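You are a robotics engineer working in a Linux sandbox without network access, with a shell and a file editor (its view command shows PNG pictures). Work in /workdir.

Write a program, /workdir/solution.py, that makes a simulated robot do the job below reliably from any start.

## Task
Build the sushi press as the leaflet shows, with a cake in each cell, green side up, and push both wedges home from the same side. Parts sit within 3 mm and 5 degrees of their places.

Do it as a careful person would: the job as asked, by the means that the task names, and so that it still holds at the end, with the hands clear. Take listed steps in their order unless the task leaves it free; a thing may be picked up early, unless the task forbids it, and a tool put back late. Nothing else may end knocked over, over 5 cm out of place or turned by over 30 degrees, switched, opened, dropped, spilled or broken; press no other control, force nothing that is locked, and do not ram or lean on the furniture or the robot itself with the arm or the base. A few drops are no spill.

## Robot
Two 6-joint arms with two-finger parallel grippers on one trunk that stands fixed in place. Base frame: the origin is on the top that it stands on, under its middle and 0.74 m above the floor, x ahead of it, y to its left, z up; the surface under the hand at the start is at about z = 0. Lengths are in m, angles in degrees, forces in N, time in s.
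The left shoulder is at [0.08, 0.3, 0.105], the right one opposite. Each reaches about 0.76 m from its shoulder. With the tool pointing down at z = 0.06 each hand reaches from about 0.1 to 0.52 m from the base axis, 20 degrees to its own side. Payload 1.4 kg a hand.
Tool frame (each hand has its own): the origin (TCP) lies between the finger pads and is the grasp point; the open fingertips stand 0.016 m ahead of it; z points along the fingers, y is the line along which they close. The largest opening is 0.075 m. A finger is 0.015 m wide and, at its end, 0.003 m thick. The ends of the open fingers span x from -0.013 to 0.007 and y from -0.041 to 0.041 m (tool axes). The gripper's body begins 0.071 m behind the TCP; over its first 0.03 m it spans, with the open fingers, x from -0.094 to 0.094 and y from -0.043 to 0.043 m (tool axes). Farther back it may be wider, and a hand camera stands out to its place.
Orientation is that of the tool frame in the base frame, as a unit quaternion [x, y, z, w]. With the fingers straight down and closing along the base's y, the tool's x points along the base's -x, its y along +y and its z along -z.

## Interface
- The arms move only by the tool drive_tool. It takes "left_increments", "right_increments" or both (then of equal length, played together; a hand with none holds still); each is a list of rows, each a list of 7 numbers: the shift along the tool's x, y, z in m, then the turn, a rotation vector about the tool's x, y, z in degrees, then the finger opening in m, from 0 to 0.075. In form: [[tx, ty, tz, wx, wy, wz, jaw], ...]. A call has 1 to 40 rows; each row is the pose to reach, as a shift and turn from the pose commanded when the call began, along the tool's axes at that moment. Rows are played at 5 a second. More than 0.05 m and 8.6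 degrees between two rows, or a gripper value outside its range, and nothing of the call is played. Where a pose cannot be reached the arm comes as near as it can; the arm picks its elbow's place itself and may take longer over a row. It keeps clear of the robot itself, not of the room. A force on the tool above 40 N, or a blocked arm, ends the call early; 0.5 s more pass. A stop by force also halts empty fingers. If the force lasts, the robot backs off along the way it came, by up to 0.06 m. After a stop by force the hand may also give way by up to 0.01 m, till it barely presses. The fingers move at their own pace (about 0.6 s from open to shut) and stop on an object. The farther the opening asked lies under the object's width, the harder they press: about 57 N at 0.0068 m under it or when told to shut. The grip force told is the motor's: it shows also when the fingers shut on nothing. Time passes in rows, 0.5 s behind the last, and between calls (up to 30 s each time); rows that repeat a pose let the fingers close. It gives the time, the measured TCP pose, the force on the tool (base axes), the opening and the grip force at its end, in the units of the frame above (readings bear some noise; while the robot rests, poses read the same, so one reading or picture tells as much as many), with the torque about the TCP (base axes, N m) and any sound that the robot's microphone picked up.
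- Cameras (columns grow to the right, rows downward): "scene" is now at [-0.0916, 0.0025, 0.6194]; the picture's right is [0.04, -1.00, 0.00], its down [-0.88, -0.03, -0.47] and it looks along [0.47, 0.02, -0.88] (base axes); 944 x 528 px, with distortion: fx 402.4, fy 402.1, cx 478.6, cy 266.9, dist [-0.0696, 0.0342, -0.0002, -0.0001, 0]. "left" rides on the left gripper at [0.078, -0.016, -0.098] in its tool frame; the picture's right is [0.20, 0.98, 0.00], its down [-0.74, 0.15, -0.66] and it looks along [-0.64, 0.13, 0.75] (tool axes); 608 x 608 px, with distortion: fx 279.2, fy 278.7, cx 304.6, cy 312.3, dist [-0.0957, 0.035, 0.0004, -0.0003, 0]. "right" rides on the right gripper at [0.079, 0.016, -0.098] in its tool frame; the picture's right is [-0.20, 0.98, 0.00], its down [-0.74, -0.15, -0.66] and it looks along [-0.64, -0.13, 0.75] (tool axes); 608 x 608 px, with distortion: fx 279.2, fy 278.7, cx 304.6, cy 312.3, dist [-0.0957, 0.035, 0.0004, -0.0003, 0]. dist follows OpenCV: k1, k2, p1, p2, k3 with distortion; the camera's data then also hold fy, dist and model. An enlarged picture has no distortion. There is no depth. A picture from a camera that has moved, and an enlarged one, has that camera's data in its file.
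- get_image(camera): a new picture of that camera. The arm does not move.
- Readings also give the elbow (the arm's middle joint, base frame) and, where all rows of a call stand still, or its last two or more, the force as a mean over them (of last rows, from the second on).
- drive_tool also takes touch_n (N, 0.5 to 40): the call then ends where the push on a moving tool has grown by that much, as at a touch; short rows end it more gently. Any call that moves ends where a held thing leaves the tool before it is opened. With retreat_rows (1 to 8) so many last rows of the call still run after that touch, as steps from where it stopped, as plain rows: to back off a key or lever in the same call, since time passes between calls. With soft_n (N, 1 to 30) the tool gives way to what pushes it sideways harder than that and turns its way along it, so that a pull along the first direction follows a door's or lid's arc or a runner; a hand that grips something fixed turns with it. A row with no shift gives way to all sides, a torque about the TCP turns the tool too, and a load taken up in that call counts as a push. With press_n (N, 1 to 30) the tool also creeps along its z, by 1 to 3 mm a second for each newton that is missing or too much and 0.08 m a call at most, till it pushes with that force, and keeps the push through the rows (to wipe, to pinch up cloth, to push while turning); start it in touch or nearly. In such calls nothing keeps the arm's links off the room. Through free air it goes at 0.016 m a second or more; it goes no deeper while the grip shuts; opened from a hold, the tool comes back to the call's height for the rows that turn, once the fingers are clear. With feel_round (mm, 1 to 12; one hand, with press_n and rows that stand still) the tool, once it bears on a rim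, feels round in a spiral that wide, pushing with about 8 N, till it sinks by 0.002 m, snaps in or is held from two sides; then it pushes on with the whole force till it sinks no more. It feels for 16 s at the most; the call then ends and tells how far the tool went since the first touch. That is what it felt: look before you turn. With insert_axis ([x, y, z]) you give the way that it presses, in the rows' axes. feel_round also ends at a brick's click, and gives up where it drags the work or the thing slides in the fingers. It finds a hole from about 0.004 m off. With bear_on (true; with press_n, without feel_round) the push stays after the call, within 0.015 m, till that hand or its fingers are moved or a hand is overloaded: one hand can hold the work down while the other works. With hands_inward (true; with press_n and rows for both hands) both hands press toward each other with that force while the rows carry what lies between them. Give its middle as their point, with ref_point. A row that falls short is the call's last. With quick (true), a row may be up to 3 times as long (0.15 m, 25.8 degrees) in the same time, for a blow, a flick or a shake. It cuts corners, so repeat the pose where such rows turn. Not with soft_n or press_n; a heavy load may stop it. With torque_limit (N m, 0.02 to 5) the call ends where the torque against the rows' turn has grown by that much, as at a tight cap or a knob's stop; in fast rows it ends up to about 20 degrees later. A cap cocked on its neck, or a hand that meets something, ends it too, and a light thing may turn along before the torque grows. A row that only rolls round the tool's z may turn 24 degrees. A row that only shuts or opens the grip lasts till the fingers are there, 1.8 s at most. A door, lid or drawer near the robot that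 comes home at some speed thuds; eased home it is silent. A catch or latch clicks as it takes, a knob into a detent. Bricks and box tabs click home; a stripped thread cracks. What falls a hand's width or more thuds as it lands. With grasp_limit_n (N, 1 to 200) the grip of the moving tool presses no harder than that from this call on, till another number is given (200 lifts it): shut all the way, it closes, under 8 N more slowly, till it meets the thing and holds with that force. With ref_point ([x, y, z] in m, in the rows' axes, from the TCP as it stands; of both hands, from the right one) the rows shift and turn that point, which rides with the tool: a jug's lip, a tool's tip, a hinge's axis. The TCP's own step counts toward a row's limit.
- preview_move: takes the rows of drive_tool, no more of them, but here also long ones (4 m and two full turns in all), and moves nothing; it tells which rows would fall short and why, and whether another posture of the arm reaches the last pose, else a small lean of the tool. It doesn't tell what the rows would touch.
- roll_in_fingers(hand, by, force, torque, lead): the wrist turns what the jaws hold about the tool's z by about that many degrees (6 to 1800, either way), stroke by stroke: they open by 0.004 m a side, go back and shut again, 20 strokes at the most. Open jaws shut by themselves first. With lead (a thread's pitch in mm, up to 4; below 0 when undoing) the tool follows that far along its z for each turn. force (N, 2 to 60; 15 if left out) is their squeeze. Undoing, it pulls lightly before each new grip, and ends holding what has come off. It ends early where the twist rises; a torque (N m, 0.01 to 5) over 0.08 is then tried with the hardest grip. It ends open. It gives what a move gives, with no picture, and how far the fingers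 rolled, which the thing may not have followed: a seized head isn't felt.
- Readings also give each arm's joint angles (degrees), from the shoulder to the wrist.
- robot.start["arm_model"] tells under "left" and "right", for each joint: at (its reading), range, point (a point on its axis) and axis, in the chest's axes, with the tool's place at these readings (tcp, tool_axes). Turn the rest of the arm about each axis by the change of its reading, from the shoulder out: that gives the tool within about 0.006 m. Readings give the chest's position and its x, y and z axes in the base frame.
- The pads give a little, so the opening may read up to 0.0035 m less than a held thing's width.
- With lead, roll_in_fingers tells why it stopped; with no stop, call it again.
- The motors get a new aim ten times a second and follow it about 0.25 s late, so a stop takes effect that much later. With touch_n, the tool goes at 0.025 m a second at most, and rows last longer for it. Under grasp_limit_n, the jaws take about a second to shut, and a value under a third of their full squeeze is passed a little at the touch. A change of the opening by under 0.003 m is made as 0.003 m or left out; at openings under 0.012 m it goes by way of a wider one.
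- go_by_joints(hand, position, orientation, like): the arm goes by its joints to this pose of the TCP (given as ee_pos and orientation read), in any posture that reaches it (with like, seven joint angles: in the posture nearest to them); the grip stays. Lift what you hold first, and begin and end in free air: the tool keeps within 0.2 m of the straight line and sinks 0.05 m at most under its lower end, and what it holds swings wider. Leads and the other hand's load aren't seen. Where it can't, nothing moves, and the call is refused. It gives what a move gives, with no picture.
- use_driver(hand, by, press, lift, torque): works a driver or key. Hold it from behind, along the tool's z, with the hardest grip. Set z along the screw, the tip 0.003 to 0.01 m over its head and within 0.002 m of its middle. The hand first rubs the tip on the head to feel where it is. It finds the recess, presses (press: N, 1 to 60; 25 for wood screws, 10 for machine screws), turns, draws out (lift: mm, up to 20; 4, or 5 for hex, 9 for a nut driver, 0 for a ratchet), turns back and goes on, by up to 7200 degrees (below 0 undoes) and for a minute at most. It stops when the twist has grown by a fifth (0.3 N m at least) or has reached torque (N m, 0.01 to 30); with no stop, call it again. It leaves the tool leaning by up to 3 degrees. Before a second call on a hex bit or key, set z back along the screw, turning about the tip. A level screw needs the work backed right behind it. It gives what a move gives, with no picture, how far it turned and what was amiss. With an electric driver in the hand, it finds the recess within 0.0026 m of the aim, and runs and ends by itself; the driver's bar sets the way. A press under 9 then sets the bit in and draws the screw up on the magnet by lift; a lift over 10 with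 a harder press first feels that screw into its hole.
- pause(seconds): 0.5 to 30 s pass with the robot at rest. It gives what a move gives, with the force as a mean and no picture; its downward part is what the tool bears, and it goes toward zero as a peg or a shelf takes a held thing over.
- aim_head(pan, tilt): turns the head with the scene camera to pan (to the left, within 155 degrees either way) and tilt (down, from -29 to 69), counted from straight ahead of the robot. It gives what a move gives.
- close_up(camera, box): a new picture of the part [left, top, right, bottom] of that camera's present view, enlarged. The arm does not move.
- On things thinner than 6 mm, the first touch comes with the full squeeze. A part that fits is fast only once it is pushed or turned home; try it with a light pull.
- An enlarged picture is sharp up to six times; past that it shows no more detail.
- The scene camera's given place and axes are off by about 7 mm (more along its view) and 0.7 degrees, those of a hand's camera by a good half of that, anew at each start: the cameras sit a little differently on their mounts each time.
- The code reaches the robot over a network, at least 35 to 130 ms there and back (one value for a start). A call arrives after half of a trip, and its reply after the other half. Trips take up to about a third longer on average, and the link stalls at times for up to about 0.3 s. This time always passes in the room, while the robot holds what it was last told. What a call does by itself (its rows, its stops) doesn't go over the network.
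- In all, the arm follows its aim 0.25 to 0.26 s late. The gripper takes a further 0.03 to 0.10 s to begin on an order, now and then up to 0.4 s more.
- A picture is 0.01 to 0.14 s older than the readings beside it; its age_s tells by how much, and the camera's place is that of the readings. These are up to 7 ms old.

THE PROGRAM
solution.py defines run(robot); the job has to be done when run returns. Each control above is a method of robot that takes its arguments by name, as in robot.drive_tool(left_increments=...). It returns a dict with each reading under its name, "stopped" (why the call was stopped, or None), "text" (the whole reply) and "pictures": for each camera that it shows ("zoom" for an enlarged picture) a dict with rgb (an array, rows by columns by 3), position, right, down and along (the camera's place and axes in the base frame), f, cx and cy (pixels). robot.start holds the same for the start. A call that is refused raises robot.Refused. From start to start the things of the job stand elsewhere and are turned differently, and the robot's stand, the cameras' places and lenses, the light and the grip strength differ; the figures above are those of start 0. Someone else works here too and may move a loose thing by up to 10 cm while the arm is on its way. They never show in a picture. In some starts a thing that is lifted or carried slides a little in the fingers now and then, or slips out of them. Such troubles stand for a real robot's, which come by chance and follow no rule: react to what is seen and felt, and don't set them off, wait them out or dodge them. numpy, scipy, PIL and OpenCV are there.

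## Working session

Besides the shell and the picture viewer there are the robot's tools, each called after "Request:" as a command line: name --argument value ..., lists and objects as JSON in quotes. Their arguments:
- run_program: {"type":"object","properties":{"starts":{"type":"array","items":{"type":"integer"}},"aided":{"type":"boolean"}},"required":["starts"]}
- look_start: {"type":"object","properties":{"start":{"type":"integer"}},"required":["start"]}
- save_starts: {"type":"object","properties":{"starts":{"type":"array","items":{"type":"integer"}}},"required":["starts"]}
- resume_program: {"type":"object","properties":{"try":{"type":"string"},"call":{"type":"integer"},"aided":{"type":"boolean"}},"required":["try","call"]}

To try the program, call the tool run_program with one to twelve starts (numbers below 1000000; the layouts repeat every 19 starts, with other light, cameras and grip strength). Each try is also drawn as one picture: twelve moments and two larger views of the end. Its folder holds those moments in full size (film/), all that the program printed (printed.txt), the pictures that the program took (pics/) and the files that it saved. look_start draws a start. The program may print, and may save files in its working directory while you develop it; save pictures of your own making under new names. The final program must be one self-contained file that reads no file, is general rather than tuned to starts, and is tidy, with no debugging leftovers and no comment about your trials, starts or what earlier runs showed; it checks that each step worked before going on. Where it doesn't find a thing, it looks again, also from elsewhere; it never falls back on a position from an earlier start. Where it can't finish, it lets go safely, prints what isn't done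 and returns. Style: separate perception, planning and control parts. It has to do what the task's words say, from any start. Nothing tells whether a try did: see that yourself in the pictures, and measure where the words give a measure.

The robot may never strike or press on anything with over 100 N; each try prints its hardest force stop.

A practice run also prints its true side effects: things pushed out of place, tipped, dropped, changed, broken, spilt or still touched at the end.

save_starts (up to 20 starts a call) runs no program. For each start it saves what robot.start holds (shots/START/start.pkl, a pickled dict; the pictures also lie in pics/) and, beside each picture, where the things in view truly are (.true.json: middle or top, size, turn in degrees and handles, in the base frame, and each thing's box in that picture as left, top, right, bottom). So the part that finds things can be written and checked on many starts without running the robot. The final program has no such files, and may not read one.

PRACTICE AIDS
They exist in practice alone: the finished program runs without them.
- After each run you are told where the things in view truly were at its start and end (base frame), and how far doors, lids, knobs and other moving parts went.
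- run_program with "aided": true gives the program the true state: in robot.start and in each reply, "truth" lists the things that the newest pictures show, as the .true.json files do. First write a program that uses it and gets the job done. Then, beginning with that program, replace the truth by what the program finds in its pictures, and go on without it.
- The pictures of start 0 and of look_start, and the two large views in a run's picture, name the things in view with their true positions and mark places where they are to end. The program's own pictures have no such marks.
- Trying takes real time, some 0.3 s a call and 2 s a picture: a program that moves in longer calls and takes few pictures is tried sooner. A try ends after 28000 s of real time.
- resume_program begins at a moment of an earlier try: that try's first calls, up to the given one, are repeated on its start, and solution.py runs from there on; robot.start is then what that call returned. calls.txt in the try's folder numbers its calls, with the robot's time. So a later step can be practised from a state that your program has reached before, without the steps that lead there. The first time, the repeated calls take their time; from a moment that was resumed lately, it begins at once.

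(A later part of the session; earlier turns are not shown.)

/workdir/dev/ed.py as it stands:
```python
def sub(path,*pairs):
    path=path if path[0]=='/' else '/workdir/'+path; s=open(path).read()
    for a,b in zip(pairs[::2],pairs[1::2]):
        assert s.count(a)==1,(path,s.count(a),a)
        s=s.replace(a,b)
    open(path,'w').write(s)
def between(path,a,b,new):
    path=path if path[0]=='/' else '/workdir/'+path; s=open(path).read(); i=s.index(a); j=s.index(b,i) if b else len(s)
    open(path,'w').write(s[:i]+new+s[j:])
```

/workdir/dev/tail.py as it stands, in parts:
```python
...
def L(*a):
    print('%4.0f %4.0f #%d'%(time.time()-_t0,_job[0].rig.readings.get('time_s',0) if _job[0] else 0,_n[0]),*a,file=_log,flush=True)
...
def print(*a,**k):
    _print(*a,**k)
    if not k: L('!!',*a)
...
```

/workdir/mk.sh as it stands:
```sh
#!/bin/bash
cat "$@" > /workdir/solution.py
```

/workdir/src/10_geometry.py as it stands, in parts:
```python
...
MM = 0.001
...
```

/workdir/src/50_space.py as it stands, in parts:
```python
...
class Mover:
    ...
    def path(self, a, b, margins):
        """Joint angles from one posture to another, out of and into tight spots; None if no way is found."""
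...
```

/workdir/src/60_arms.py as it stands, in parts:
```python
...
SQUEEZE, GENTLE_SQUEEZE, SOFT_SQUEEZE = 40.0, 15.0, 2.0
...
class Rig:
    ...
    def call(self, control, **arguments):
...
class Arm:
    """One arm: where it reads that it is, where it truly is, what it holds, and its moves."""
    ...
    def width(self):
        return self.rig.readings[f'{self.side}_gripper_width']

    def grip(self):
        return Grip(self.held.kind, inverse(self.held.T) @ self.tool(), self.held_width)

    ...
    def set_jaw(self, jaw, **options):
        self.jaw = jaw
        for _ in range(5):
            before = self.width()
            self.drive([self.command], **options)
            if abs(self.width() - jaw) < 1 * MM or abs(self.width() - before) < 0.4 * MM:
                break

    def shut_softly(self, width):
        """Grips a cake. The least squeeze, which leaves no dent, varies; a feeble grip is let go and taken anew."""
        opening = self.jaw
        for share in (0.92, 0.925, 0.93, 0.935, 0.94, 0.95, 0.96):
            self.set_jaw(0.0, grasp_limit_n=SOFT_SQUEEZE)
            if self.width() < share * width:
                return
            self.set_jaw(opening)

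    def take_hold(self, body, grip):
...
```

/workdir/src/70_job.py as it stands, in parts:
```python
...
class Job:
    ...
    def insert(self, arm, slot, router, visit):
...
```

```bash
cd /workdir && cat dev/patch0.py; cat dev/resume.txt; sed -n 120,200p dev/tail.py; cat > dev/patch.py <<'E'
def _soft(self,width):
    op=self.jaw
    for i in range(14):
        self.set_jaw(0.0,grasp_limit_n=2.0)
        if self.width()>0.89*width:
            self.set_jaw(min(0.87*width,self.width()-3.1*MM),grasp_limit_n=4.0)
            self.set_jaw(0.0,grasp_limit_n=2.0)
            self.rig.call('pause',seconds=3)
            L('   after pause w %.1f'%(self.width()/MM),self.rig.readings[self.side+'_gripper_force'])
        self.set_jaw(op)
    raise SystemExit
Arm.shut_softly=_soft
E
```

```text
for s,t in zip(job.world.slots,leaflet_slots()):
    b,v=s.body,s.visit; s.__dict__.update(t.__dict__); s.body=b; s.visit=v
/workdir/runs/038_start17 341
_SNAP=[True]
for _name in ('fit_loose','find_again','fit_seated','fit_held','fit_press'):
    _wrap(Eyes,_name,None,lambda s,arm,*a,_name=_name,**k:_SNAP[0] and _snap(_name,arm,*[x for x in a if not isinstance(x,(View,list))]))
for _name in ('pick','put'):
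    _wrap(Job,_name,None,lambda s,*a,_name=_name:_SNAP[0] and _snap(_name,*a))
_print=print
def print(*a,**k):
    _print(*a,**k)
    if not k: L('!!',*a)
_run=run; _Job=Job
def run(robot):
    global Job
    robot=_Robot(robot)
    if robot.start['time_s']>0:
        d,n=open('/workdir/dev/resume.txt').read().split(); _n[0]=int(n)
        job,extra,_=_unsnap([x for x in _snaps(d) if x[0]==int(n)][-1][2],robot); _job[0]=job
        Job.__new__=lambda c,*a:job; Job.__init__=lambda s,r:None; Job.prepare=lambda s:None
        if os.path.exists('/workdir/dev/patch.py'): 
            g=dict(globals(),job=job,extra=extra); exec(open('/workdir/dev/patch.py').read(),g)
            if g.get('STOP'): return
    try: _run(robot)
    except Exception: print(traceback.format_exc()[-1500:])
    L('end')
    try: _judge(robot)
    except Exception: print(traceback.format_exc()[-600:])
def _judge(robot):
    if not _truth[0]: return
    robot.get_image(camera='scene'); w=_job[0].world; bad=[]; out=[]
    bs=[t for t in _truth[0] if t['name']=='sushi press base'][0]
    B=max((pose(np.array(bs['centre'])*(1,1,0))@turn(Z,bs['yaw']*DEG+k) for k in (0,math.pi)),key=lambda T:T[0,1])
    for slot in w.slots:
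        ts=[t for t in _truth[0] if _NAMES.get(t['name'])==slot.kind]
        if slot.kind=='cake': ts=[t for t in ts if np.linalg.norm(apply(inverse(B),t['centre'])-apply(slot.local,SHAPES['cake'].centre))<25*MM]
        if not ts and slot.kind=='cake' and slot.body: continue
        if not ts: bad.append(slot.name+' unseen'); continue
        o,t=min((((apply(inverse(B),t['centre'])-apply(slot.local,SHAPES[slot.kind].centre))/MM,t) for t in ts),key=lambda x:np.linalg.norm(x[0]))
        if np.linalg.norm(o)>(7 if slot.kind=='cake' else 2.6) or t['tilt']>4: bad.append('%s %s t%d'%(slot.name,o.round(),t['tilt']))
        if slot.kind=='wedge': out.append(round(o[1],1))
    print('JUDGE','FAIL '+'; '.join(bad)[:300] if bad else 'OK','wedges',*out,{k:((v[1]-v[0])/MM).round().tolist() for k,v in _still.items() if np.linalg.norm(v[1]-v[0])>3*MM} or '')
```

Request:
resume_program --try "038_start17" --call 341

```text
start 17: the program ran to its end; ended at 862 s after 98 calls; force stops 0; side effects: none; picture: runs/040_start17/film.png
truly, at the start (base frame, m): sushi press base middle [0.328, -0.036, 0.07], turned -89.0 degrees; long mould wall middle [0.225, 0.268, 0.03], turned -91.0 degrees; thick end wall middle [0.442, 0.371, 0.027], turned 118.0 degrees; thin divider middle [0.384, 0.294, 0.027], turned -1.0 degrees; long mould wall middle [0.283, 0.267, 0.03], turned -91.0 degrees; thick end wall middle [0.303, 0.442, 0.005], turned -144.0 degrees; thin divider middle [0.383, 0.234, 0.027], turned -1.0 degrees; knotweed sushi cake middle [0.138, -0.232, 0.019], turned -30.0 degrees; knotweed sushi cake middle [0.209, -0.129, 0.015], turned 133.0 degrees; knotweed sushi cake middle [0.428, -0.227, 0.023], turned -101.0 degrees; pressing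 lid middle [0.293, -0.304, 0.027], turned -90.0 degrees; cross bar middle [0.315, -0.45, 0.015], turned 0.0 degrees; wedge middle [0.289, -0.515, 0.01], turned -106.0 degrees; wedge middle [0.465, -0.354, 0.018], turned -152.0 degrees; sushi cake board middle [0.315, -0.342, 0.004], turned -90.0 degrees; sushi mould board middle [0.325, 0.266, 0.008], turned -91.0 degrees
truly, at the end (base frame, m): sushi press base middle [0.328, -0.036, 0.07], turned -89.0 degrees; long mould wall middle [0.361, -0.035, 0.044], turned -89.0 degrees; thick end wall middle [0.327, 0.05, 0.047], turned 1.0 degrees; thin divider middle [0.329, -0.063, 0.047], turned 1.0 degrees; long mould wall middle [0.295, -0.036, 0.044], turned 91.0 degrees; thick end wall middle [0.329, -0.122, 0.047], turned -179.0 degrees; thin divider middle [0.328, -0.007, 0.047], turned 1.0 degrees; knotweed sushi cake middle [0.328, -0.034, 0.043], turned 91.0 degrees; knotweed sushi cake middle [0.23, -0.059, 0.015], turned 134.0 degrees; knotweed sushi cake middle [0.328, 0.02, 0.043], turned -89.0 degrees; pressing lid middle [0.293, -0.304, 0.027], turned -90.0 degrees; sushi cake board middle [0.315, -0.342, 0.004], turned -90.0 degrees; sushi mould board middle [0.325, 0.265, 0.008], turned -91.0 degrees; sushi press leaflet middle [0.586, -0.023, 0.133], turned -91.0 degrees
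```

```bash
cd /workdir && cp dev/patch0.py dev/patch.py; grep "shut\|pause\|left the" runs/040_start17/dev.txt | cut -c15-110 | head -70
```

```text
     shut {'grasp_limit_n': 2.0} w 47.1 N 3.2
       drive right 1 [0. 0. 0.] {'grasp_limit_n': 4.0} F [ 0.1 -0.3  0.8] w 42.2 stopped in row 
     shut {'grasp_limit_n': 4.0} w 42.2 N 4.6
     shut {'grasp_limit_n': 2.0} w 42.2 N 4.0
    after pause w 42.2 4.0
     shut {'grasp_limit_n': 2.0} w 46.7 N 2.9
       drive right 1 [0. 0. 0.] {'grasp_limit_n': 4.0} F [-0.7  0.2  0.4] w 43.3 stopped in row 
     shut {'grasp_limit_n': 4.0} w 43.3 N 3.0
     shut {'grasp_limit_n': 2.0} w 43.3 N 3.3
    after pause w 43.3 2.9
     shut {'grasp_limit_n': 2.0} w 49.8 N 2.5
       drive right 1 [0. 0. 0.] {'grasp_limit_n': 4.0} F [ 0.5  0.8 -1.2] w 44.1 stopped in row 
     shut {'grasp_limit_n': 4.0} w 44.1 N 4.0
     shut {'grasp_limit_n': 2.0} w 43.7 N 2.9
    after pause w 44.1 3.6
     shut {'grasp_limit_n': 2.0} w 49.0 N 2.1
     shut {'grasp_limit_n': 4.0} w 44.1 N 3.5
     shut {'grasp_limit_n': 2.0} w 44.1 N 3.0
    after pause w 44.1 2.2
     shut {'grasp_limit_n': 2.0} w 49.4 N 2.5
       drive right 1 [0. 0. 0.] {'grasp_limit_n': 4.0} F [ 1.1 -0.2  1. ] w 42.9 stopped in row 
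     shut {'grasp_limit_n': 4.0} w 42.9 N 3.0
     shut {'grasp_limit_n': 2.0} w 42.9 N 3.8
    after pause w 42.9 3.2
     shut {'grasp_limit_n': 2.0} w 49.4 N 1.6
     shut {'grasp_limit_n': 4.0} w 44.8 N 4.1
     shut {'grasp_limit_n': 2.0} w 44.8 N 3.4
    after pause w 44.5 2.4
     shut {'grasp_limit_n': 2.0} w 49.0 N 2.0
     shut {'grasp_limit_n': 4.0} w 49.0 N 2.5
     shut {'grasp_limit_n': 2.0} w 49.0 N 2.8
    after pause w 49.0 2.7
     shut {'grasp_limit_n': 2.0} w 45.6 N 2.0
       drive right 1 [0. 0. 0.] {'grasp_limit_n': 4.0} F [-1.   0.6  0.7] w 41.0 stopped in row 
     shut {'grasp_limit_n': 4.0} w 41.0 N 6.0
     shut {'grasp_limit_n': 2.0} w 41.0 N 5.7
    after pause w 41.0 5.3
     shut {'grasp_limit_n': 2.0} w 49.4 N 2.7
     shut {'grasp_limit_n': 4.0} w 44.1 N 2.3
     shut {'grasp_limit_n': 2.0} w 44.1 N 2.3
    after pause w 44.1 3.1
     shut {'grasp_limit_n': 2.0} w 44.5 N 2.4
     shut {'grasp_limit_n': 2.0} w 47.1 N 3.0
       drive right 1 [0. 0. 0.] {'grasp_limit_n': 4.0} F [-0.1  0.7 -1. ] w 42.2 stopped in row 
     shut {'grasp_limit_n': 4.0} w 42.2 N 4.2
     shut {'grasp_limit_n': 2.0} w 42.2 N 4.2
    after pause w 42.2 4.1
     shut {'grasp_limit_n': 2.0} w 49.4 N 2.1
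     shut {'grasp_limit_n': 4.0} w 44.1 N 3.4
     shut {'grasp_limit_n': 2.0} w 44.1 N 2.7
    after pause w 44.1 2.7
     shut {'grasp_limit_n': 2.0} w 46.4 N 1.2
       drive right 1 [0. 0. 0.] {'grasp_limit_n': 4.0} F [-0.5 -0.4  0.2] w 42.6 stopped in row 
     shut {'grasp_limit_n': 4.0} w 42.6 N 3.6
     shut {'grasp_limit_n': 2.0} w 42.6 N 3.8
    after pause w 42.6 3.4
     shut {'grasp_limit_n': 2.0} w 49.0 N 2.2
     shut {'grasp_limit_n': 4.0} w 43.7 N 2.9
     shut {'grasp_limit_n': 2.0} w 43.7 N 1.9
    after pause w 43.7 2.6
```

```bash
cd /workdir && cat > dev/patch.py <<'E'
def _soft(self,width):
    op=self.jaw
    for i in range(24):
        self.set_jaw(0.87*width,grasp_limit_n=4.0)
        self.set_jaw(0.0,grasp_limit_n=2.0)
        self.set_jaw(op)
    raise SystemExit
Arm.shut_softly=_soft
E
```

```text
(no output)
```

Request:
resume_program --try "038_start17" --call 341

```text
start 17: the program ran to its end; ended at 862 s after 111 calls; force stops 0; side effects: sushi cake1 broken; picture: runs/041_start17/film.png
truly, at the start (base frame, m): sushi press base middle [0.328, -0.036, 0.07], turned -89.0 degrees; long mould wall middle [0.225, 0.268, 0.03], turned -91.0 degrees; thick end wall middle [0.442, 0.371, 0.027], turned 118.0 degrees; thin divider middle [0.384, 0.294, 0.027], turned -1.0 degrees; long mould wall middle [0.283, 0.267, 0.03], turned -91.0 degrees; thick end wall middle [0.303, 0.442, 0.005], turned -144.0 degrees; thin divider middle [0.383, 0.234, 0.027], turned -1.0 degrees; knotweed sushi cake middle [0.138, -0.232, 0.019], turned -30.0 degrees; knotweed sushi cake middle [0.209, -0.129, 0.015], turned 133.0 degrees; knotweed sushi cake middle [0.428, -0.227, 0.023], turned -101.0 degrees; pressing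 lid middle [0.293, -0.304, 0.027], turned -90.0 degrees; cross bar middle [0.315, -0.45, 0.015], turned 0.0 degrees; wedge middle [0.289, -0.515, 0.01], turned -106.0 degrees; wedge middle [0.465, -0.354, 0.018], turned -152.0 degrees; sushi cake board middle [0.315, -0.342, 0.004], turned -90.0 degrees; sushi mould board middle [0.325, 0.266, 0.008], turned -91.0 degrees
truly, at the end (base frame, m): sushi press base middle [0.328, -0.036, 0.07], turned -89.0 degrees; thick end wall middle [0.327, 0.05, 0.047], turned 1.0 degrees; thin divider middle [0.329, -0.063, 0.047], turned 1.0 degrees; long mould wall middle [0.295, -0.036, 0.044], turned 91.0 degrees; thick end wall middle [0.329, -0.122, 0.047], turned -179.0 degrees; thin divider middle [0.328, -0.007, 0.047], turned 1.0 degrees; knotweed sushi cake middle [0.328, -0.034, 0.043], turned 91.0 degrees; knotweed sushi cake middle [0.23, -0.059, 0.015], turned 133.0 degrees; knotweed sushi cake middle [0.328, 0.02, 0.043], turned -89.0 degrees; pressing lid middle [0.293, -0.304, 0.027], turned -90.0 degrees; sushi cake board middle [0.315, -0.342, 0.004], turned -90.0 degrees; sushi mould board middle [0.325, 0.265, 0.008], turned -91.0 degrees; sushi press leaflet middle [0.586, -0.023, 0.133], turned -91.0 degrees
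```

```bash
cd /workdir && cp dev/patch0.py dev/patch.py; grep "shut" runs/041_start17/dev.txt | sed 's/.*w //' | paste - - | column -c 160
```

```text
bash: column: command not found
```

```bash
cd /workdir && grep "shut" runs/041_start17/dev.txt | sed 's/.*w //' | paste - - - - - - 
```

```text
44.5 N 2.4	32.7 N 7.2	42.9 N 0.1	35.7 N 3.1	42.6 N 0.0	35.3 N 3.3
43.3 N 0.0	36.1 N 2.5	42.9 N 0.1	37.2 N 1.2	43.3 N 0.1	35.7 N 2.6
42.6 N 0.0	35.3 N 2.9	43.3 N 0.1	33.4 N 5.4	43.3 N 0.0	35.3 N 3.3
43.3 N 0.0	36.1 N 2.0	42.9 N 0.1	35.7 N 3.3	42.6 N 0.0	35.3 N 3.3
43.3 N 0.2	33.8 N 4.8	42.6 N 0.1	35.0 N 3.3	42.9 N 0.1	35.3 N 3.0
43.3 N 0.0	35.3 N 2.5	43.3 N 0.0	35.3 N 3.4	43.3 N 0.1	36.1 N 2.4
42.9 N 0.1	35.3 N 3.2	43.3 N 0.0	35.3 N 2.4	44.5 N 0.0	33.4 N 4.9
43.3 N 0.0	36.1 N 2.5	42.9 N 0.2	35.7 N 2.7	43.7 N 0.1	39.9 N 2.0
```

```bash
cd /workdir && cat > dev/patch.py <<'E'
def _soft(self,width):
    op=self.jaw
    for i in range(36):
        self.set_jaw(0.86*width,grasp_limit_n=4.0)
        self.set_jaw(op)
    raise SystemExit
Arm.shut_softly=_soft
E
```

```text
(no output)
```

Request:
resume_program --try "038_start17" --call 341

```text
start 17: the program ran to its end; ended at 867 s after 102 calls; force stops 0; side effects: sushi cake1 broken; picture: runs/042_start17/film.png
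truly, at the start (base frame, m): sushi press base middle [0.328, -0.036, 0.07], turned -89.0 degrees; long mould wall middle [0.225, 0.268, 0.03], turned -91.0 degrees; thick end wall middle [0.442, 0.371, 0.027], turned 118.0 degrees; thin divider middle [0.384, 0.294, 0.027], turned -1.0 degrees; long mould wall middle [0.283, 0.267, 0.03], turned -91.0 degrees; thick end wall middle [0.303, 0.442, 0.005], turned -144.0 degrees; thin divider middle [0.383, 0.234, 0.027], turned -1.0 degrees; knotweed sushi cake middle [0.138, -0.232, 0.019], turned -30.0 degrees; knotweed sushi cake middle [0.209, -0.129, 0.015], turned 133.0 degrees; knotweed sushi cake middle [0.428, -0.227, 0.023], turned -101.0 degrees; pressing lid middle [0.293, -0.304, 0.027], turned -90.0 degrees; cross bar middle [0.315, -0.45, 0.015], turned 0.0 degrees; wedge middle [0.289, -0.515, 0.01], turned -106.0 degrees; wedge middle [0.465, -0.354, 0.018], turned -152.0 degrees; sushi cake board middle [0.315, -0.342, 0.004], turned -90.0 degrees; sushi mould board middle [0.325, 0.266, 0.008], turned -91.0 degrees
truly, at the end (base frame, m): sushi press base middle [0.328, -0.036, 0.07], turned -89.0 degrees; long mould wall middle [0.361, -0.035, 0.044], turned -89.0 degrees; thick end wall middle [0.327, 0.05, 0.047], turned 1.0 degrees; thin divider middle [0.329, -0.063, 0.047], turned 1.0 degrees; long mould wall middle [0.295, -0.036, 0.044], turned 91.0 degrees; thick end wall middle [0.329, -0.122, 0.047], turned -179.0 degrees; thin divider middle [0.328, -0.007, 0.047], turned 1.0 degrees; knotweed sushi cake middle [0.328, -0.034, 0.043], turned 91.0 degrees; knotweed sushi cake middle [0.231, -0.059, 0.015], turned 133.0 degrees; knotweed sushi cake middle [0.328, 0.02, 0.043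], turned -89.0 degrees; pressing lid middle [0.293, -0.304, 0.027], turned -90.0 degrees; sushi cake board middle [0.315, -0.342, 0.004], turned -90.0 degrees; sushi mould board middle [0.325, 0.265, 0.008], turned -91.0 degrees; sushi press leaflet middle [0.586, -0.023, 0.133], turned -91.0 degrees
```

```bash
cd /workdir && cp dev/patch0.py dev/patch.py; grep "shut" runs/042_start17/dev.txt | sed 's/.*w //' | paste - - - - - - ; grep -n "'cake'" src/24_shapes.py src/52_grips.py | head
```

```text
44.5 N 2.7	44.1 N 16.5	44.5 N 2.6	43.3 N 2.5	43.3 N 0.6	43.3 N 3.2
43.3 N 1.0	43.3 N 3.2	43.7 N 2.0	42.9 N 2.8	41.0 N 2.6	43.3 N 3.2
43.3 N 1.3	42.9 N 2.9	43.3 N 2.2	42.9 N 2.6	42.2 N 2.6	43.3 N 1.8
42.6 N 2.6	41.4 N 1.8	42.9 N 0.0	43.3 N 0.1	43.3 N 0.2	42.9 N 2.2
42.9 N 1.5	43.3 N 0.1	43.3 N 0.8	43.3 N 1.6	42.9 N 1.1	42.9 N 1.3
43.3 N 1.3	43.3 N 1.5	42.6 N 1.1	42.9 N 0.9	43.3 N 1.0	43.3 N 0.4
src/24_shapes.py:76:          'cake': Shape(cake_solids(), 2 * MM, crispness=0.8),
src/24_shapes.py:91:         'cake': [(UPRIGHT, 0), (ON_FACE, 1), (ON_END, 1), (OVERTURNED, 2)],
src/24_shapes.py:95:COUNTS = {'base': 1, 'mould board': 1, 'cake board': 1, 'long wall': 2, 'lid': 1, 'bar': 1, 'cake': 3,
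src/24_shapes.py:102:    cake, scale = SHAPES['cake'], np.where(np.arange(3) == axis, share, 1.0)
src/52_grips.py:27:           'cake': [(1, 50, 0, [(x, 0, z) for x in (0, -13, 13) for z in (23, 8)]),
src/52_grips.py:77:            good_area, good_lever = (300, 11 * MM) if kind == 'cake' else (110, 45 * MM)
```

```bash
cd /workdir && for d in runs/03[0-8]_start* runs/02[7-9]_start*; do echo -n "$(basename $d): "; grep "shut {'grasp_limit_n': 2.0}" $d/dev.txt | sed 's/.*w //; s/ N.*//' | tr '\n' ' '; echo; done | grep ": [0-9]" | cut -c1-200; grep -h "shut {'grasp_limit_n': 2.0}" runs/0[23]*/dev.txt | sed 's/.*w //; s/ N.*//' | python3 -c "
import sys,numpy as np
w=np.array([float(x) for x in sys.stdin]); print(len(w),np.histogram(w,np.arange(36,53,1)))"
```

```text
034_start1: 41.3 43.2 46.9 46.5 44.9 
034_start2: 44.5 43.3 38.4 
034_start3: 40.3 39.4 43.4 
034_start4: 38.9 46.4 41.8 46.6 49.0 49.3 50.0 49.3 49.8 49.1 44.7 
035_start0: 38.8 46.2 43.9 41.5 37.7 
035_start10: 45.5 43.4 43.4 
035_start7: 41.5 40.0 46.4 42.3 45.2 
035_start8: 41.4 41.8 41.4 41.8 41.4 41.0 
036_start0: 41.1 43.9 39.4 
036_start1: 41.9 44.2 41.6 48.8 46.5 45.9 41.3 
036_start10: 46.6 49.1 49.9 49.3 49.9 49.5 50.0 43.9 45.4 43.4 
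036_start2: 45.0 42.6 46.0 46.5 42.8 
037_start11: 38.8 40.6 49.7 46.5 49.7 49.0 45.8 46.5 42.0 
037_start12: 46.3 43.9 46.4 43.3 43.2 
037_start13: 46.2 43.9 43.9 45.2 
037_start14: 41.6 40.1 49.5 46.8 46.6 43.7 45.2 
037_start15: 41.6 41.2 46.4 43.2 43.2 
037_start16: 41.6 40.3 46.1 42.9 
037_start18: 46.8 49.1 46.8 49.1 49.5 49.1 49.5 44.1 46.4 45.2 41.7 
037_start9: 44.0 41.6 45.8 45.2 
038_start0: 41.8 41.1 43.9 40.1 
038_start12: 49.5 47.1 44.2 41.7 46.1 46.8 47.5 49.7 49.1 49.4 49.9 44.3 
038_start16: 46.4 43.2 41.6 40.0 46.4 44.2 
038_start17: 41.4 39.1 46.4 43.3 46.7 49.4 49.8 49.0 49.8 49.0 49.4 46.0 
027_start4: 43.7 46.2 45.2 46.6 45.4 42.3 
027_start5: 41.4 49.8 46.3 44.0 
027_start6: 43.5 41.0 44.9 
029_start1: 41.9 41.3 41.6 40.9 41.3 46.9 49.2 49.5 49.2 49.5 
029_start3: 40.0 45.6 41.8 46.5 43.4 
029_start4: 40.1 45.6 44.4 41.8 47.8 49.1 49.5 47.8 49.5 
210 (array([ 0,  1,  4,  3, 10, 36,  8, 28, 13, 19, 42,  4,  2, 38,  2,  0]), array([36, 37, 38, 39, 40, 41, 42, 43, 44, 45, 46, 47, 48, 49, 50, 51, 52]))
```

```bash
cd /workdir && grep "PICK.*cake" runs/038_start12/dev.txt runs/037_start18/dev.txt runs/036_start10/dev.txt | cut -c1-130; cat > dev/patch.py <<'E'
def _soft(self,width):
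    op=self.jaw
    for i in range(60):
        self.set_jaw(0.0,grasp_limit_n=2.0)
        for k in range(4):
            if self.width()>0.9*width:
                self.set_jaw(self.width()-3.1*MM,grasp_limit_n=4.0)
        L('FINAL %.1f %.1f'%(self.width()/MM,self.rig.readings[self.side+'_gripper_force']))
        self.set_jaw(op)
    raise SystemExit
Arm.shut_softly=_soft
E
```

```text
runs/038_start12/dev.txt: 442  459 #247 PICK middle cake right w50 tilt 0  jaw 58 g1.6 c0.2 drop None at [ 276.8 -373.2   37.8] 
runs/038_start12/dev.txt: 469  496 #264 PICK middle cake right w50 tilt 0  jaw 68 g1.6 c0.0 drop None at [ 209.  -196.2   30. ] 
runs/038_start12/dev.txt: 519  551 #295 PICK left cake right w50 tilt 0  jaw 68 g1.6 c0.0 drop None at [ 430.4 -578.7   29.9] 
runs/038_start12/dev.txt: 575  613 #325 PICK right cake right w50 tilt 0  jaw 68 g1.6 c0.0 drop None at [ 258.7 -287.5   37.9] 
runs/038_start12/dev.txt: 612  668 #362 PICK right cake right w50 tilt 0  jaw 68 g2.1 c0.0 drop None at [ 256.6 -298.    37.9] 
runs/037_start18/dev.txt: 438  348 #191 PICK middle cake right w50 tilt 15 cam-low jaw 68 g2.1 c0.0 drop None at [ 258.7 -329.1   
runs/037_start18/dev.txt: 556  467 #252 PICK middle cake right w50 tilt 15 cam-low jaw 68 g2.1 c0.0 drop None at [ 148.3 -193.9   
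runs/037_start18/dev.txt: 642  519 #279 PICK left cake left w50 tilt 15 cam-low jaw 68 g2.1 c0.0 drop None at [ 203.8 -103.1   32.
runs/037_start18/dev.txt: 738  586 #311 PICK right cake right w50 tilt 0  jaw 68 g1.7 c0.0 drop None at [ 257.3 -342.7   34.7] 
runs/036_start10/dev.txt: 361  485 #232 PICK middle cake right w50 tilt 0  jaw 68 g1.6 c0.0 drop None at [ 204.  -251.1   29.8] 
runs/036_start10/dev.txt: 400  540 #270 PICK middle cake right w50 tilt 0  jaw 68 g2.1 c0.0 drop None at [ 206.  -259.4   29.9] 
runs/036_start10/dev.txt: 446  594 #296 PICK left cake right w50 tilt 0  jaw 68 g1.6 c0.0 drop None at [217.6 -64.7  30.1] 
runs/036_start10/dev.txt: 492  640 #322 PICK right cake right w50 tilt 0  jaw 68 g1.6 c0.0 drop None at [  69.1 -468.1   30. ] 
```

Request:
resume_program --try "038_start17" --call 341

```text
start 17: the program ran to its end; ended at 1008 s after 214 calls; force stops 0; side effects: sushi cake1 broken; picture: runs/043_start17/film.png
truly, at the start (base frame, m): sushi press base middle [0.328, -0.036, 0.07], turned -89.0 degrees; long mould wall middle [0.225, 0.268, 0.03], turned -91.0 degrees; thick end wall middle [0.442, 0.371, 0.027], turned 118.0 degrees; thin divider middle [0.384, 0.294, 0.027], turned -1.0 degrees; long mould wall middle [0.283, 0.267, 0.03], turned -91.0 degrees; thick end wall middle [0.303, 0.442, 0.005], turned -144.0 degrees; thin divider middle [0.383, 0.234, 0.027], turned -1.0 degrees; knotweed sushi cake middle [0.138, -0.232, 0.019], turned -30.0 degrees; knotweed sushi cake middle [0.209, -0.129, 0.015], turned 133.0 degrees; knotweed sushi cake middle [0.428, -0.227, 0.023], turned -101.0 degrees; pressing lid middle [0.293, -0.304, 0.027], turned -90.0 degrees; cross bar middle [0.315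, -0.45, 0.015], turned 0.0 degrees; wedge middle [0.289, -0.515, 0.01], turned -106.0 degrees; wedge middle [0.465, -0.354, 0.018], turned -152.0 degrees; sushi cake board middle [0.315, -0.342, 0.004], turned -90.0 degrees; sushi mould board middle [0.325, 0.266, 0.008], turned -91.0 degrees
truly, at the end (base frame, m): sushi press base middle [0.328, -0.036, 0.07], turned -89.0 degrees; thick end wall middle [0.327, 0.05, 0.047], turned 1.0 degrees; thin divider middle [0.329, -0.063, 0.047], turned 1.0 degrees; long mould wall middle [0.295, -0.036, 0.044], turned 91.0 degrees; thick end wall middle [0.329, -0.122, 0.047], turned -179.0 degrees; thin divider middle [0.328, -0.007, 0.047], turned 1.0 degrees; knotweed sushi cake middle [0.328, -0.034, 0.043], turned 91.0 degrees; knotweed sushi cake middle [0.232, -0.061, 0.015], turned 133.0 degrees; knotweed sushi cake middle [0.328, 0.02, 0.043], turned -89.0 degrees; pressing lid middle [0.293, -0.304, 0.027], turned -90.0 degrees; sushi cake board middle [0.315, -0.342, 0.004], turned -90.0 degrees; sushi mould board middle [0.325, 0.265, 0.008], turned -91.0 degrees; sushi press leaflet middle [0.586, -0.023, 0.133], turned -91.0 degrees
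```

```bash
cd /workdir && grep "shut\|FINAL" runs/043_start17/dev.txt | sed 's/.*w //; s/ N /\//; s/.*FINAL.*/|/' | tr '\n' ' ' | fold -w 200
```

```text
47.1/3.2 44.1/0.1 | 43.7/1.7 | 43.3/2.0 | 38.8/4.5 | 43.3/1.6 | 40.3/3.1 | 40.3/3.0 | 40.3/3.4 | 40.3/3.3 | 40.3/3.6 | 40.3/3.2 | 40.3/3.3 | 38.8/4.3 | 43.3/1.5 | 40.7/3.0 | 43.3/1.9 | 41.0/2.8 | 43.3
/1.4 | 40.3/3.1 | 44.1/2.6 | 46.4/2.9 46.4/2.9 46.4/2.2 46.4/3.0 46.4/3.0 | 44.1/2.8 | 43.3/1.8 | 43.7/2.1 | 43.3/1.4 | 43.7/2.0 | 43.3/1.7 | 40.3/3.0 | 39.5/4.0 | 40.3/3.0 | 40.3/3.3 | 40.3/3.6 | 40.
3/2.8 | 39.5/4.0 | 40.3/3.8 | 41.0/2.1 | 38.4/4.5 | 40.3/2.7 | 43.7/2.1 | 43.3/2.5 | 39.9/4.0 | 42.2/2.1 | 40.3/3.0 | 40.3/3.3 | 40.3/3.0 | 40.3/3.0 | 40.3/3.3 | 40.3/3.2 | 40.3/3.1 | 41.0/3.1 | 43.3/
1.0 | 38.8/4.7 | 43.3/1.4 | 41.0/2.6 | 40.7/2.7 | 42.9/1.2 | 39.9/2.8 | 43.3/2.2 | 43.7/2.1 | 46.4/2.7 42.9/2.2 | 
```

```bash
cd /workdir && cat > dev/patch.py <<'E'
def _soft(self,width):
    for rep in range(5):
      for op in (68,67,66,65,64,63,62,61,60,59,58,57):
        self.set_jaw(op*MM); o=self.width()
        self.set_jaw(0.0,grasp_limit_n=2.0)
        L('FINAL %d %.1f %.1f %.1f'%(op,o/MM,self.width()/MM,self.rig.readings[self.side+'_gripper_force']))
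    raise SystemExit
Arm.shut_softly=_soft
E
```

```text
(no output)
```

Request:
resume_program --try "038_start17" --call 341

```text
start 17: the program ran to its end; ended at 957 s after 197 calls; force stops 0; side effects: sushi cake1 is still touched; picture: runs/044_start17/film.png
truly, at the start (base frame, m): sushi press base middle [0.328, -0.036, 0.07], turned -89.0 degrees; long mould wall middle [0.225, 0.268, 0.03], turned -91.0 degrees; thick end wall middle [0.442, 0.371, 0.027], turned 118.0 degrees; thin divider middle [0.384, 0.294, 0.027], turned -1.0 degrees; long mould wall middle [0.283, 0.267, 0.03], turned -91.0 degrees; thick end wall middle [0.303, 0.442, 0.005], turned -144.0 degrees; thin divider middle [0.383, 0.234, 0.027], turned -1.0 degrees; knotweed sushi cake middle [0.138, -0.232, 0.019], turned -30.0 degrees; knotweed sushi cake middle [0.209, -0.129, 0.015], turned 133.0 degrees; knotweed sushi cake middle [0.428, -0.227, 0.023], turned -101.0 degrees; pressing lid middle [0.293, -0.304, 0.027], turned -90.0 degrees; cross bar middle [0.315, -0.45, 0.015], turned 0.0 degrees; wedge middle [0.289, -0.515, 0.01], turned -106.0 degrees; wedge middle [0.465, -0.354, 0.018], turned -152.0 degrees; sushi cake board middle [0.315, -0.342, 0.004], turned -90.0 degrees; sushi mould board middle [0.325, 0.266, 0.008], turned -91.0 degrees
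truly, at the end (base frame, m): sushi press base middle [0.328, -0.036, 0.07], turned -89.0 degrees; thick end wall middle [0.327, 0.05, 0.047], turned 1.0 degrees; thin divider middle [0.329, -0.063, 0.047], turned 1.0 degrees; long mould wall middle [0.295, -0.036, 0.044], turned 91.0 degrees; thick end wall middle [0.329, -0.122, 0.047], turned -179.0 degrees; thin divider middle [0.328, -0.007, 0.047], turned 1.0 degrees; knotweed sushi cake middle [0.328, -0.034, 0.043], turned 91.0 degrees; knotweed sushi cake middle [0.232, -0.061, 0.015], turned 133.0 degrees; knotweed sushi cake middle [0.328, 0.02, 0.043], turned -89.0 degrees; pressing lid middle [0.293, -0.304, 0.027], turned -90.0 degrees; sushi cake board middle [0.315, -0.342, 0.004], turned -90.0 degrees; sushi mould board middle [0.325, 0.265, 0.008], turned -91.0 degrees; sushi press leaflet middle [0.586, -0.023, 0.133], turned -91.0 degrees
```

```bash
cd /workdir && grep "FINAL" runs/044_start17/dev.txt | sed 's/.*FINAL //' | sort -s -k1,1 | awk '{a[$1]=a[$1]"  "$2">"$3"/"$4} END{for(k in a) print k,a[k]}' | sort
```

```text
57   57.0>43.7/3.3  57.0>43.7/2.6  57.4>47.9/3.1  57.4>44.1/2.5  57.4>47.9/2.9
58   58.1>42.2/4.9  58.5>46.0/1.1  57.8>48.3/2.1  57.4>43.3/3.1  57.8>48.3/2.9
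59   58.9>46.4/1.4  58.9>46.4/1.6  59.3>49.8/2.7  58.5>44.5/2.2  59.3>49.8/2.9
60   60.0>43.7/3.2  59.7>42.9/3.7  60.0>47.5/2.5  60.0>42.6/4.0  60.0>47.5/2.3
61   61.2>42.2/4.9  61.2>44.8/2.5  60.4>47.9/2.9  61.2>46.0/1.9  61.2>44.1/2.9
62   61.9>46.4/1.1  61.9>46.4/1.4  61.9>49.4/1.8  62.3>43.3/3.7  61.6>46.4/1.4
63   63.1>44.1/2.7  63.1>43.7/3.1  62.7>50.2/2.2  63.1>43.3/3.3  62.7>43.7/2.9
64   64.2>44.1/2.0  64.2>44.1/2.7  64.2>48.6/2.6  63.8>48.3/2.1  64.2>46.0/1.8
65   65.0>46.4/1.6  64.6>46.4/1.2  65.0>49.4/2.4  65.4>49.8/2.0  65.0>46.4/1.4
66   66.1>43.7/3.2  66.1>43.7/3.2  66.1>43.7/1.8  65.7>47.1/1.8  65.7>42.9/3.6
67   67.3>44.1/2.9  67.3>44.1/2.8  66.5>44.1/3.2  67.3>49.0/2.9  67.3>46.0/1.4
68   68.4>43.3/3.6  67.6>46.4/0.9  67.6>44.5/2.4  67.6>44.5/2.4  68.0>46.4/2.0
```

```bash
cd /workdir && cp dev/patch0.py dev/patch.py && python3 - <<'E'
import sys; sys.path.insert(0,'dev')
from ed import *
sub('src/60_arms.py','''        for share in (0.92, 0.925, 0.93, 0.935, 0.94, 0.95, 0.96):
            self.set_jaw(0.0, grasp_limit_n=SOFT_SQUEEZE)
            if self.width() < share * width:
                return
            self.set_jaw(opening)
''','''        for attempt, share in enumerate([0.9] * 8 + [0.94] * 4, 1):
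            self.set_jaw(0.0, grasp_limit_n=SOFT_SQUEEZE)
            if self.width() < share * width:
                return
            self.set_jaw(opening - attempt % 3 * MM)
''')
E
./mk.sh src/*.py dev/tail.py
```

```text
(no output)
```

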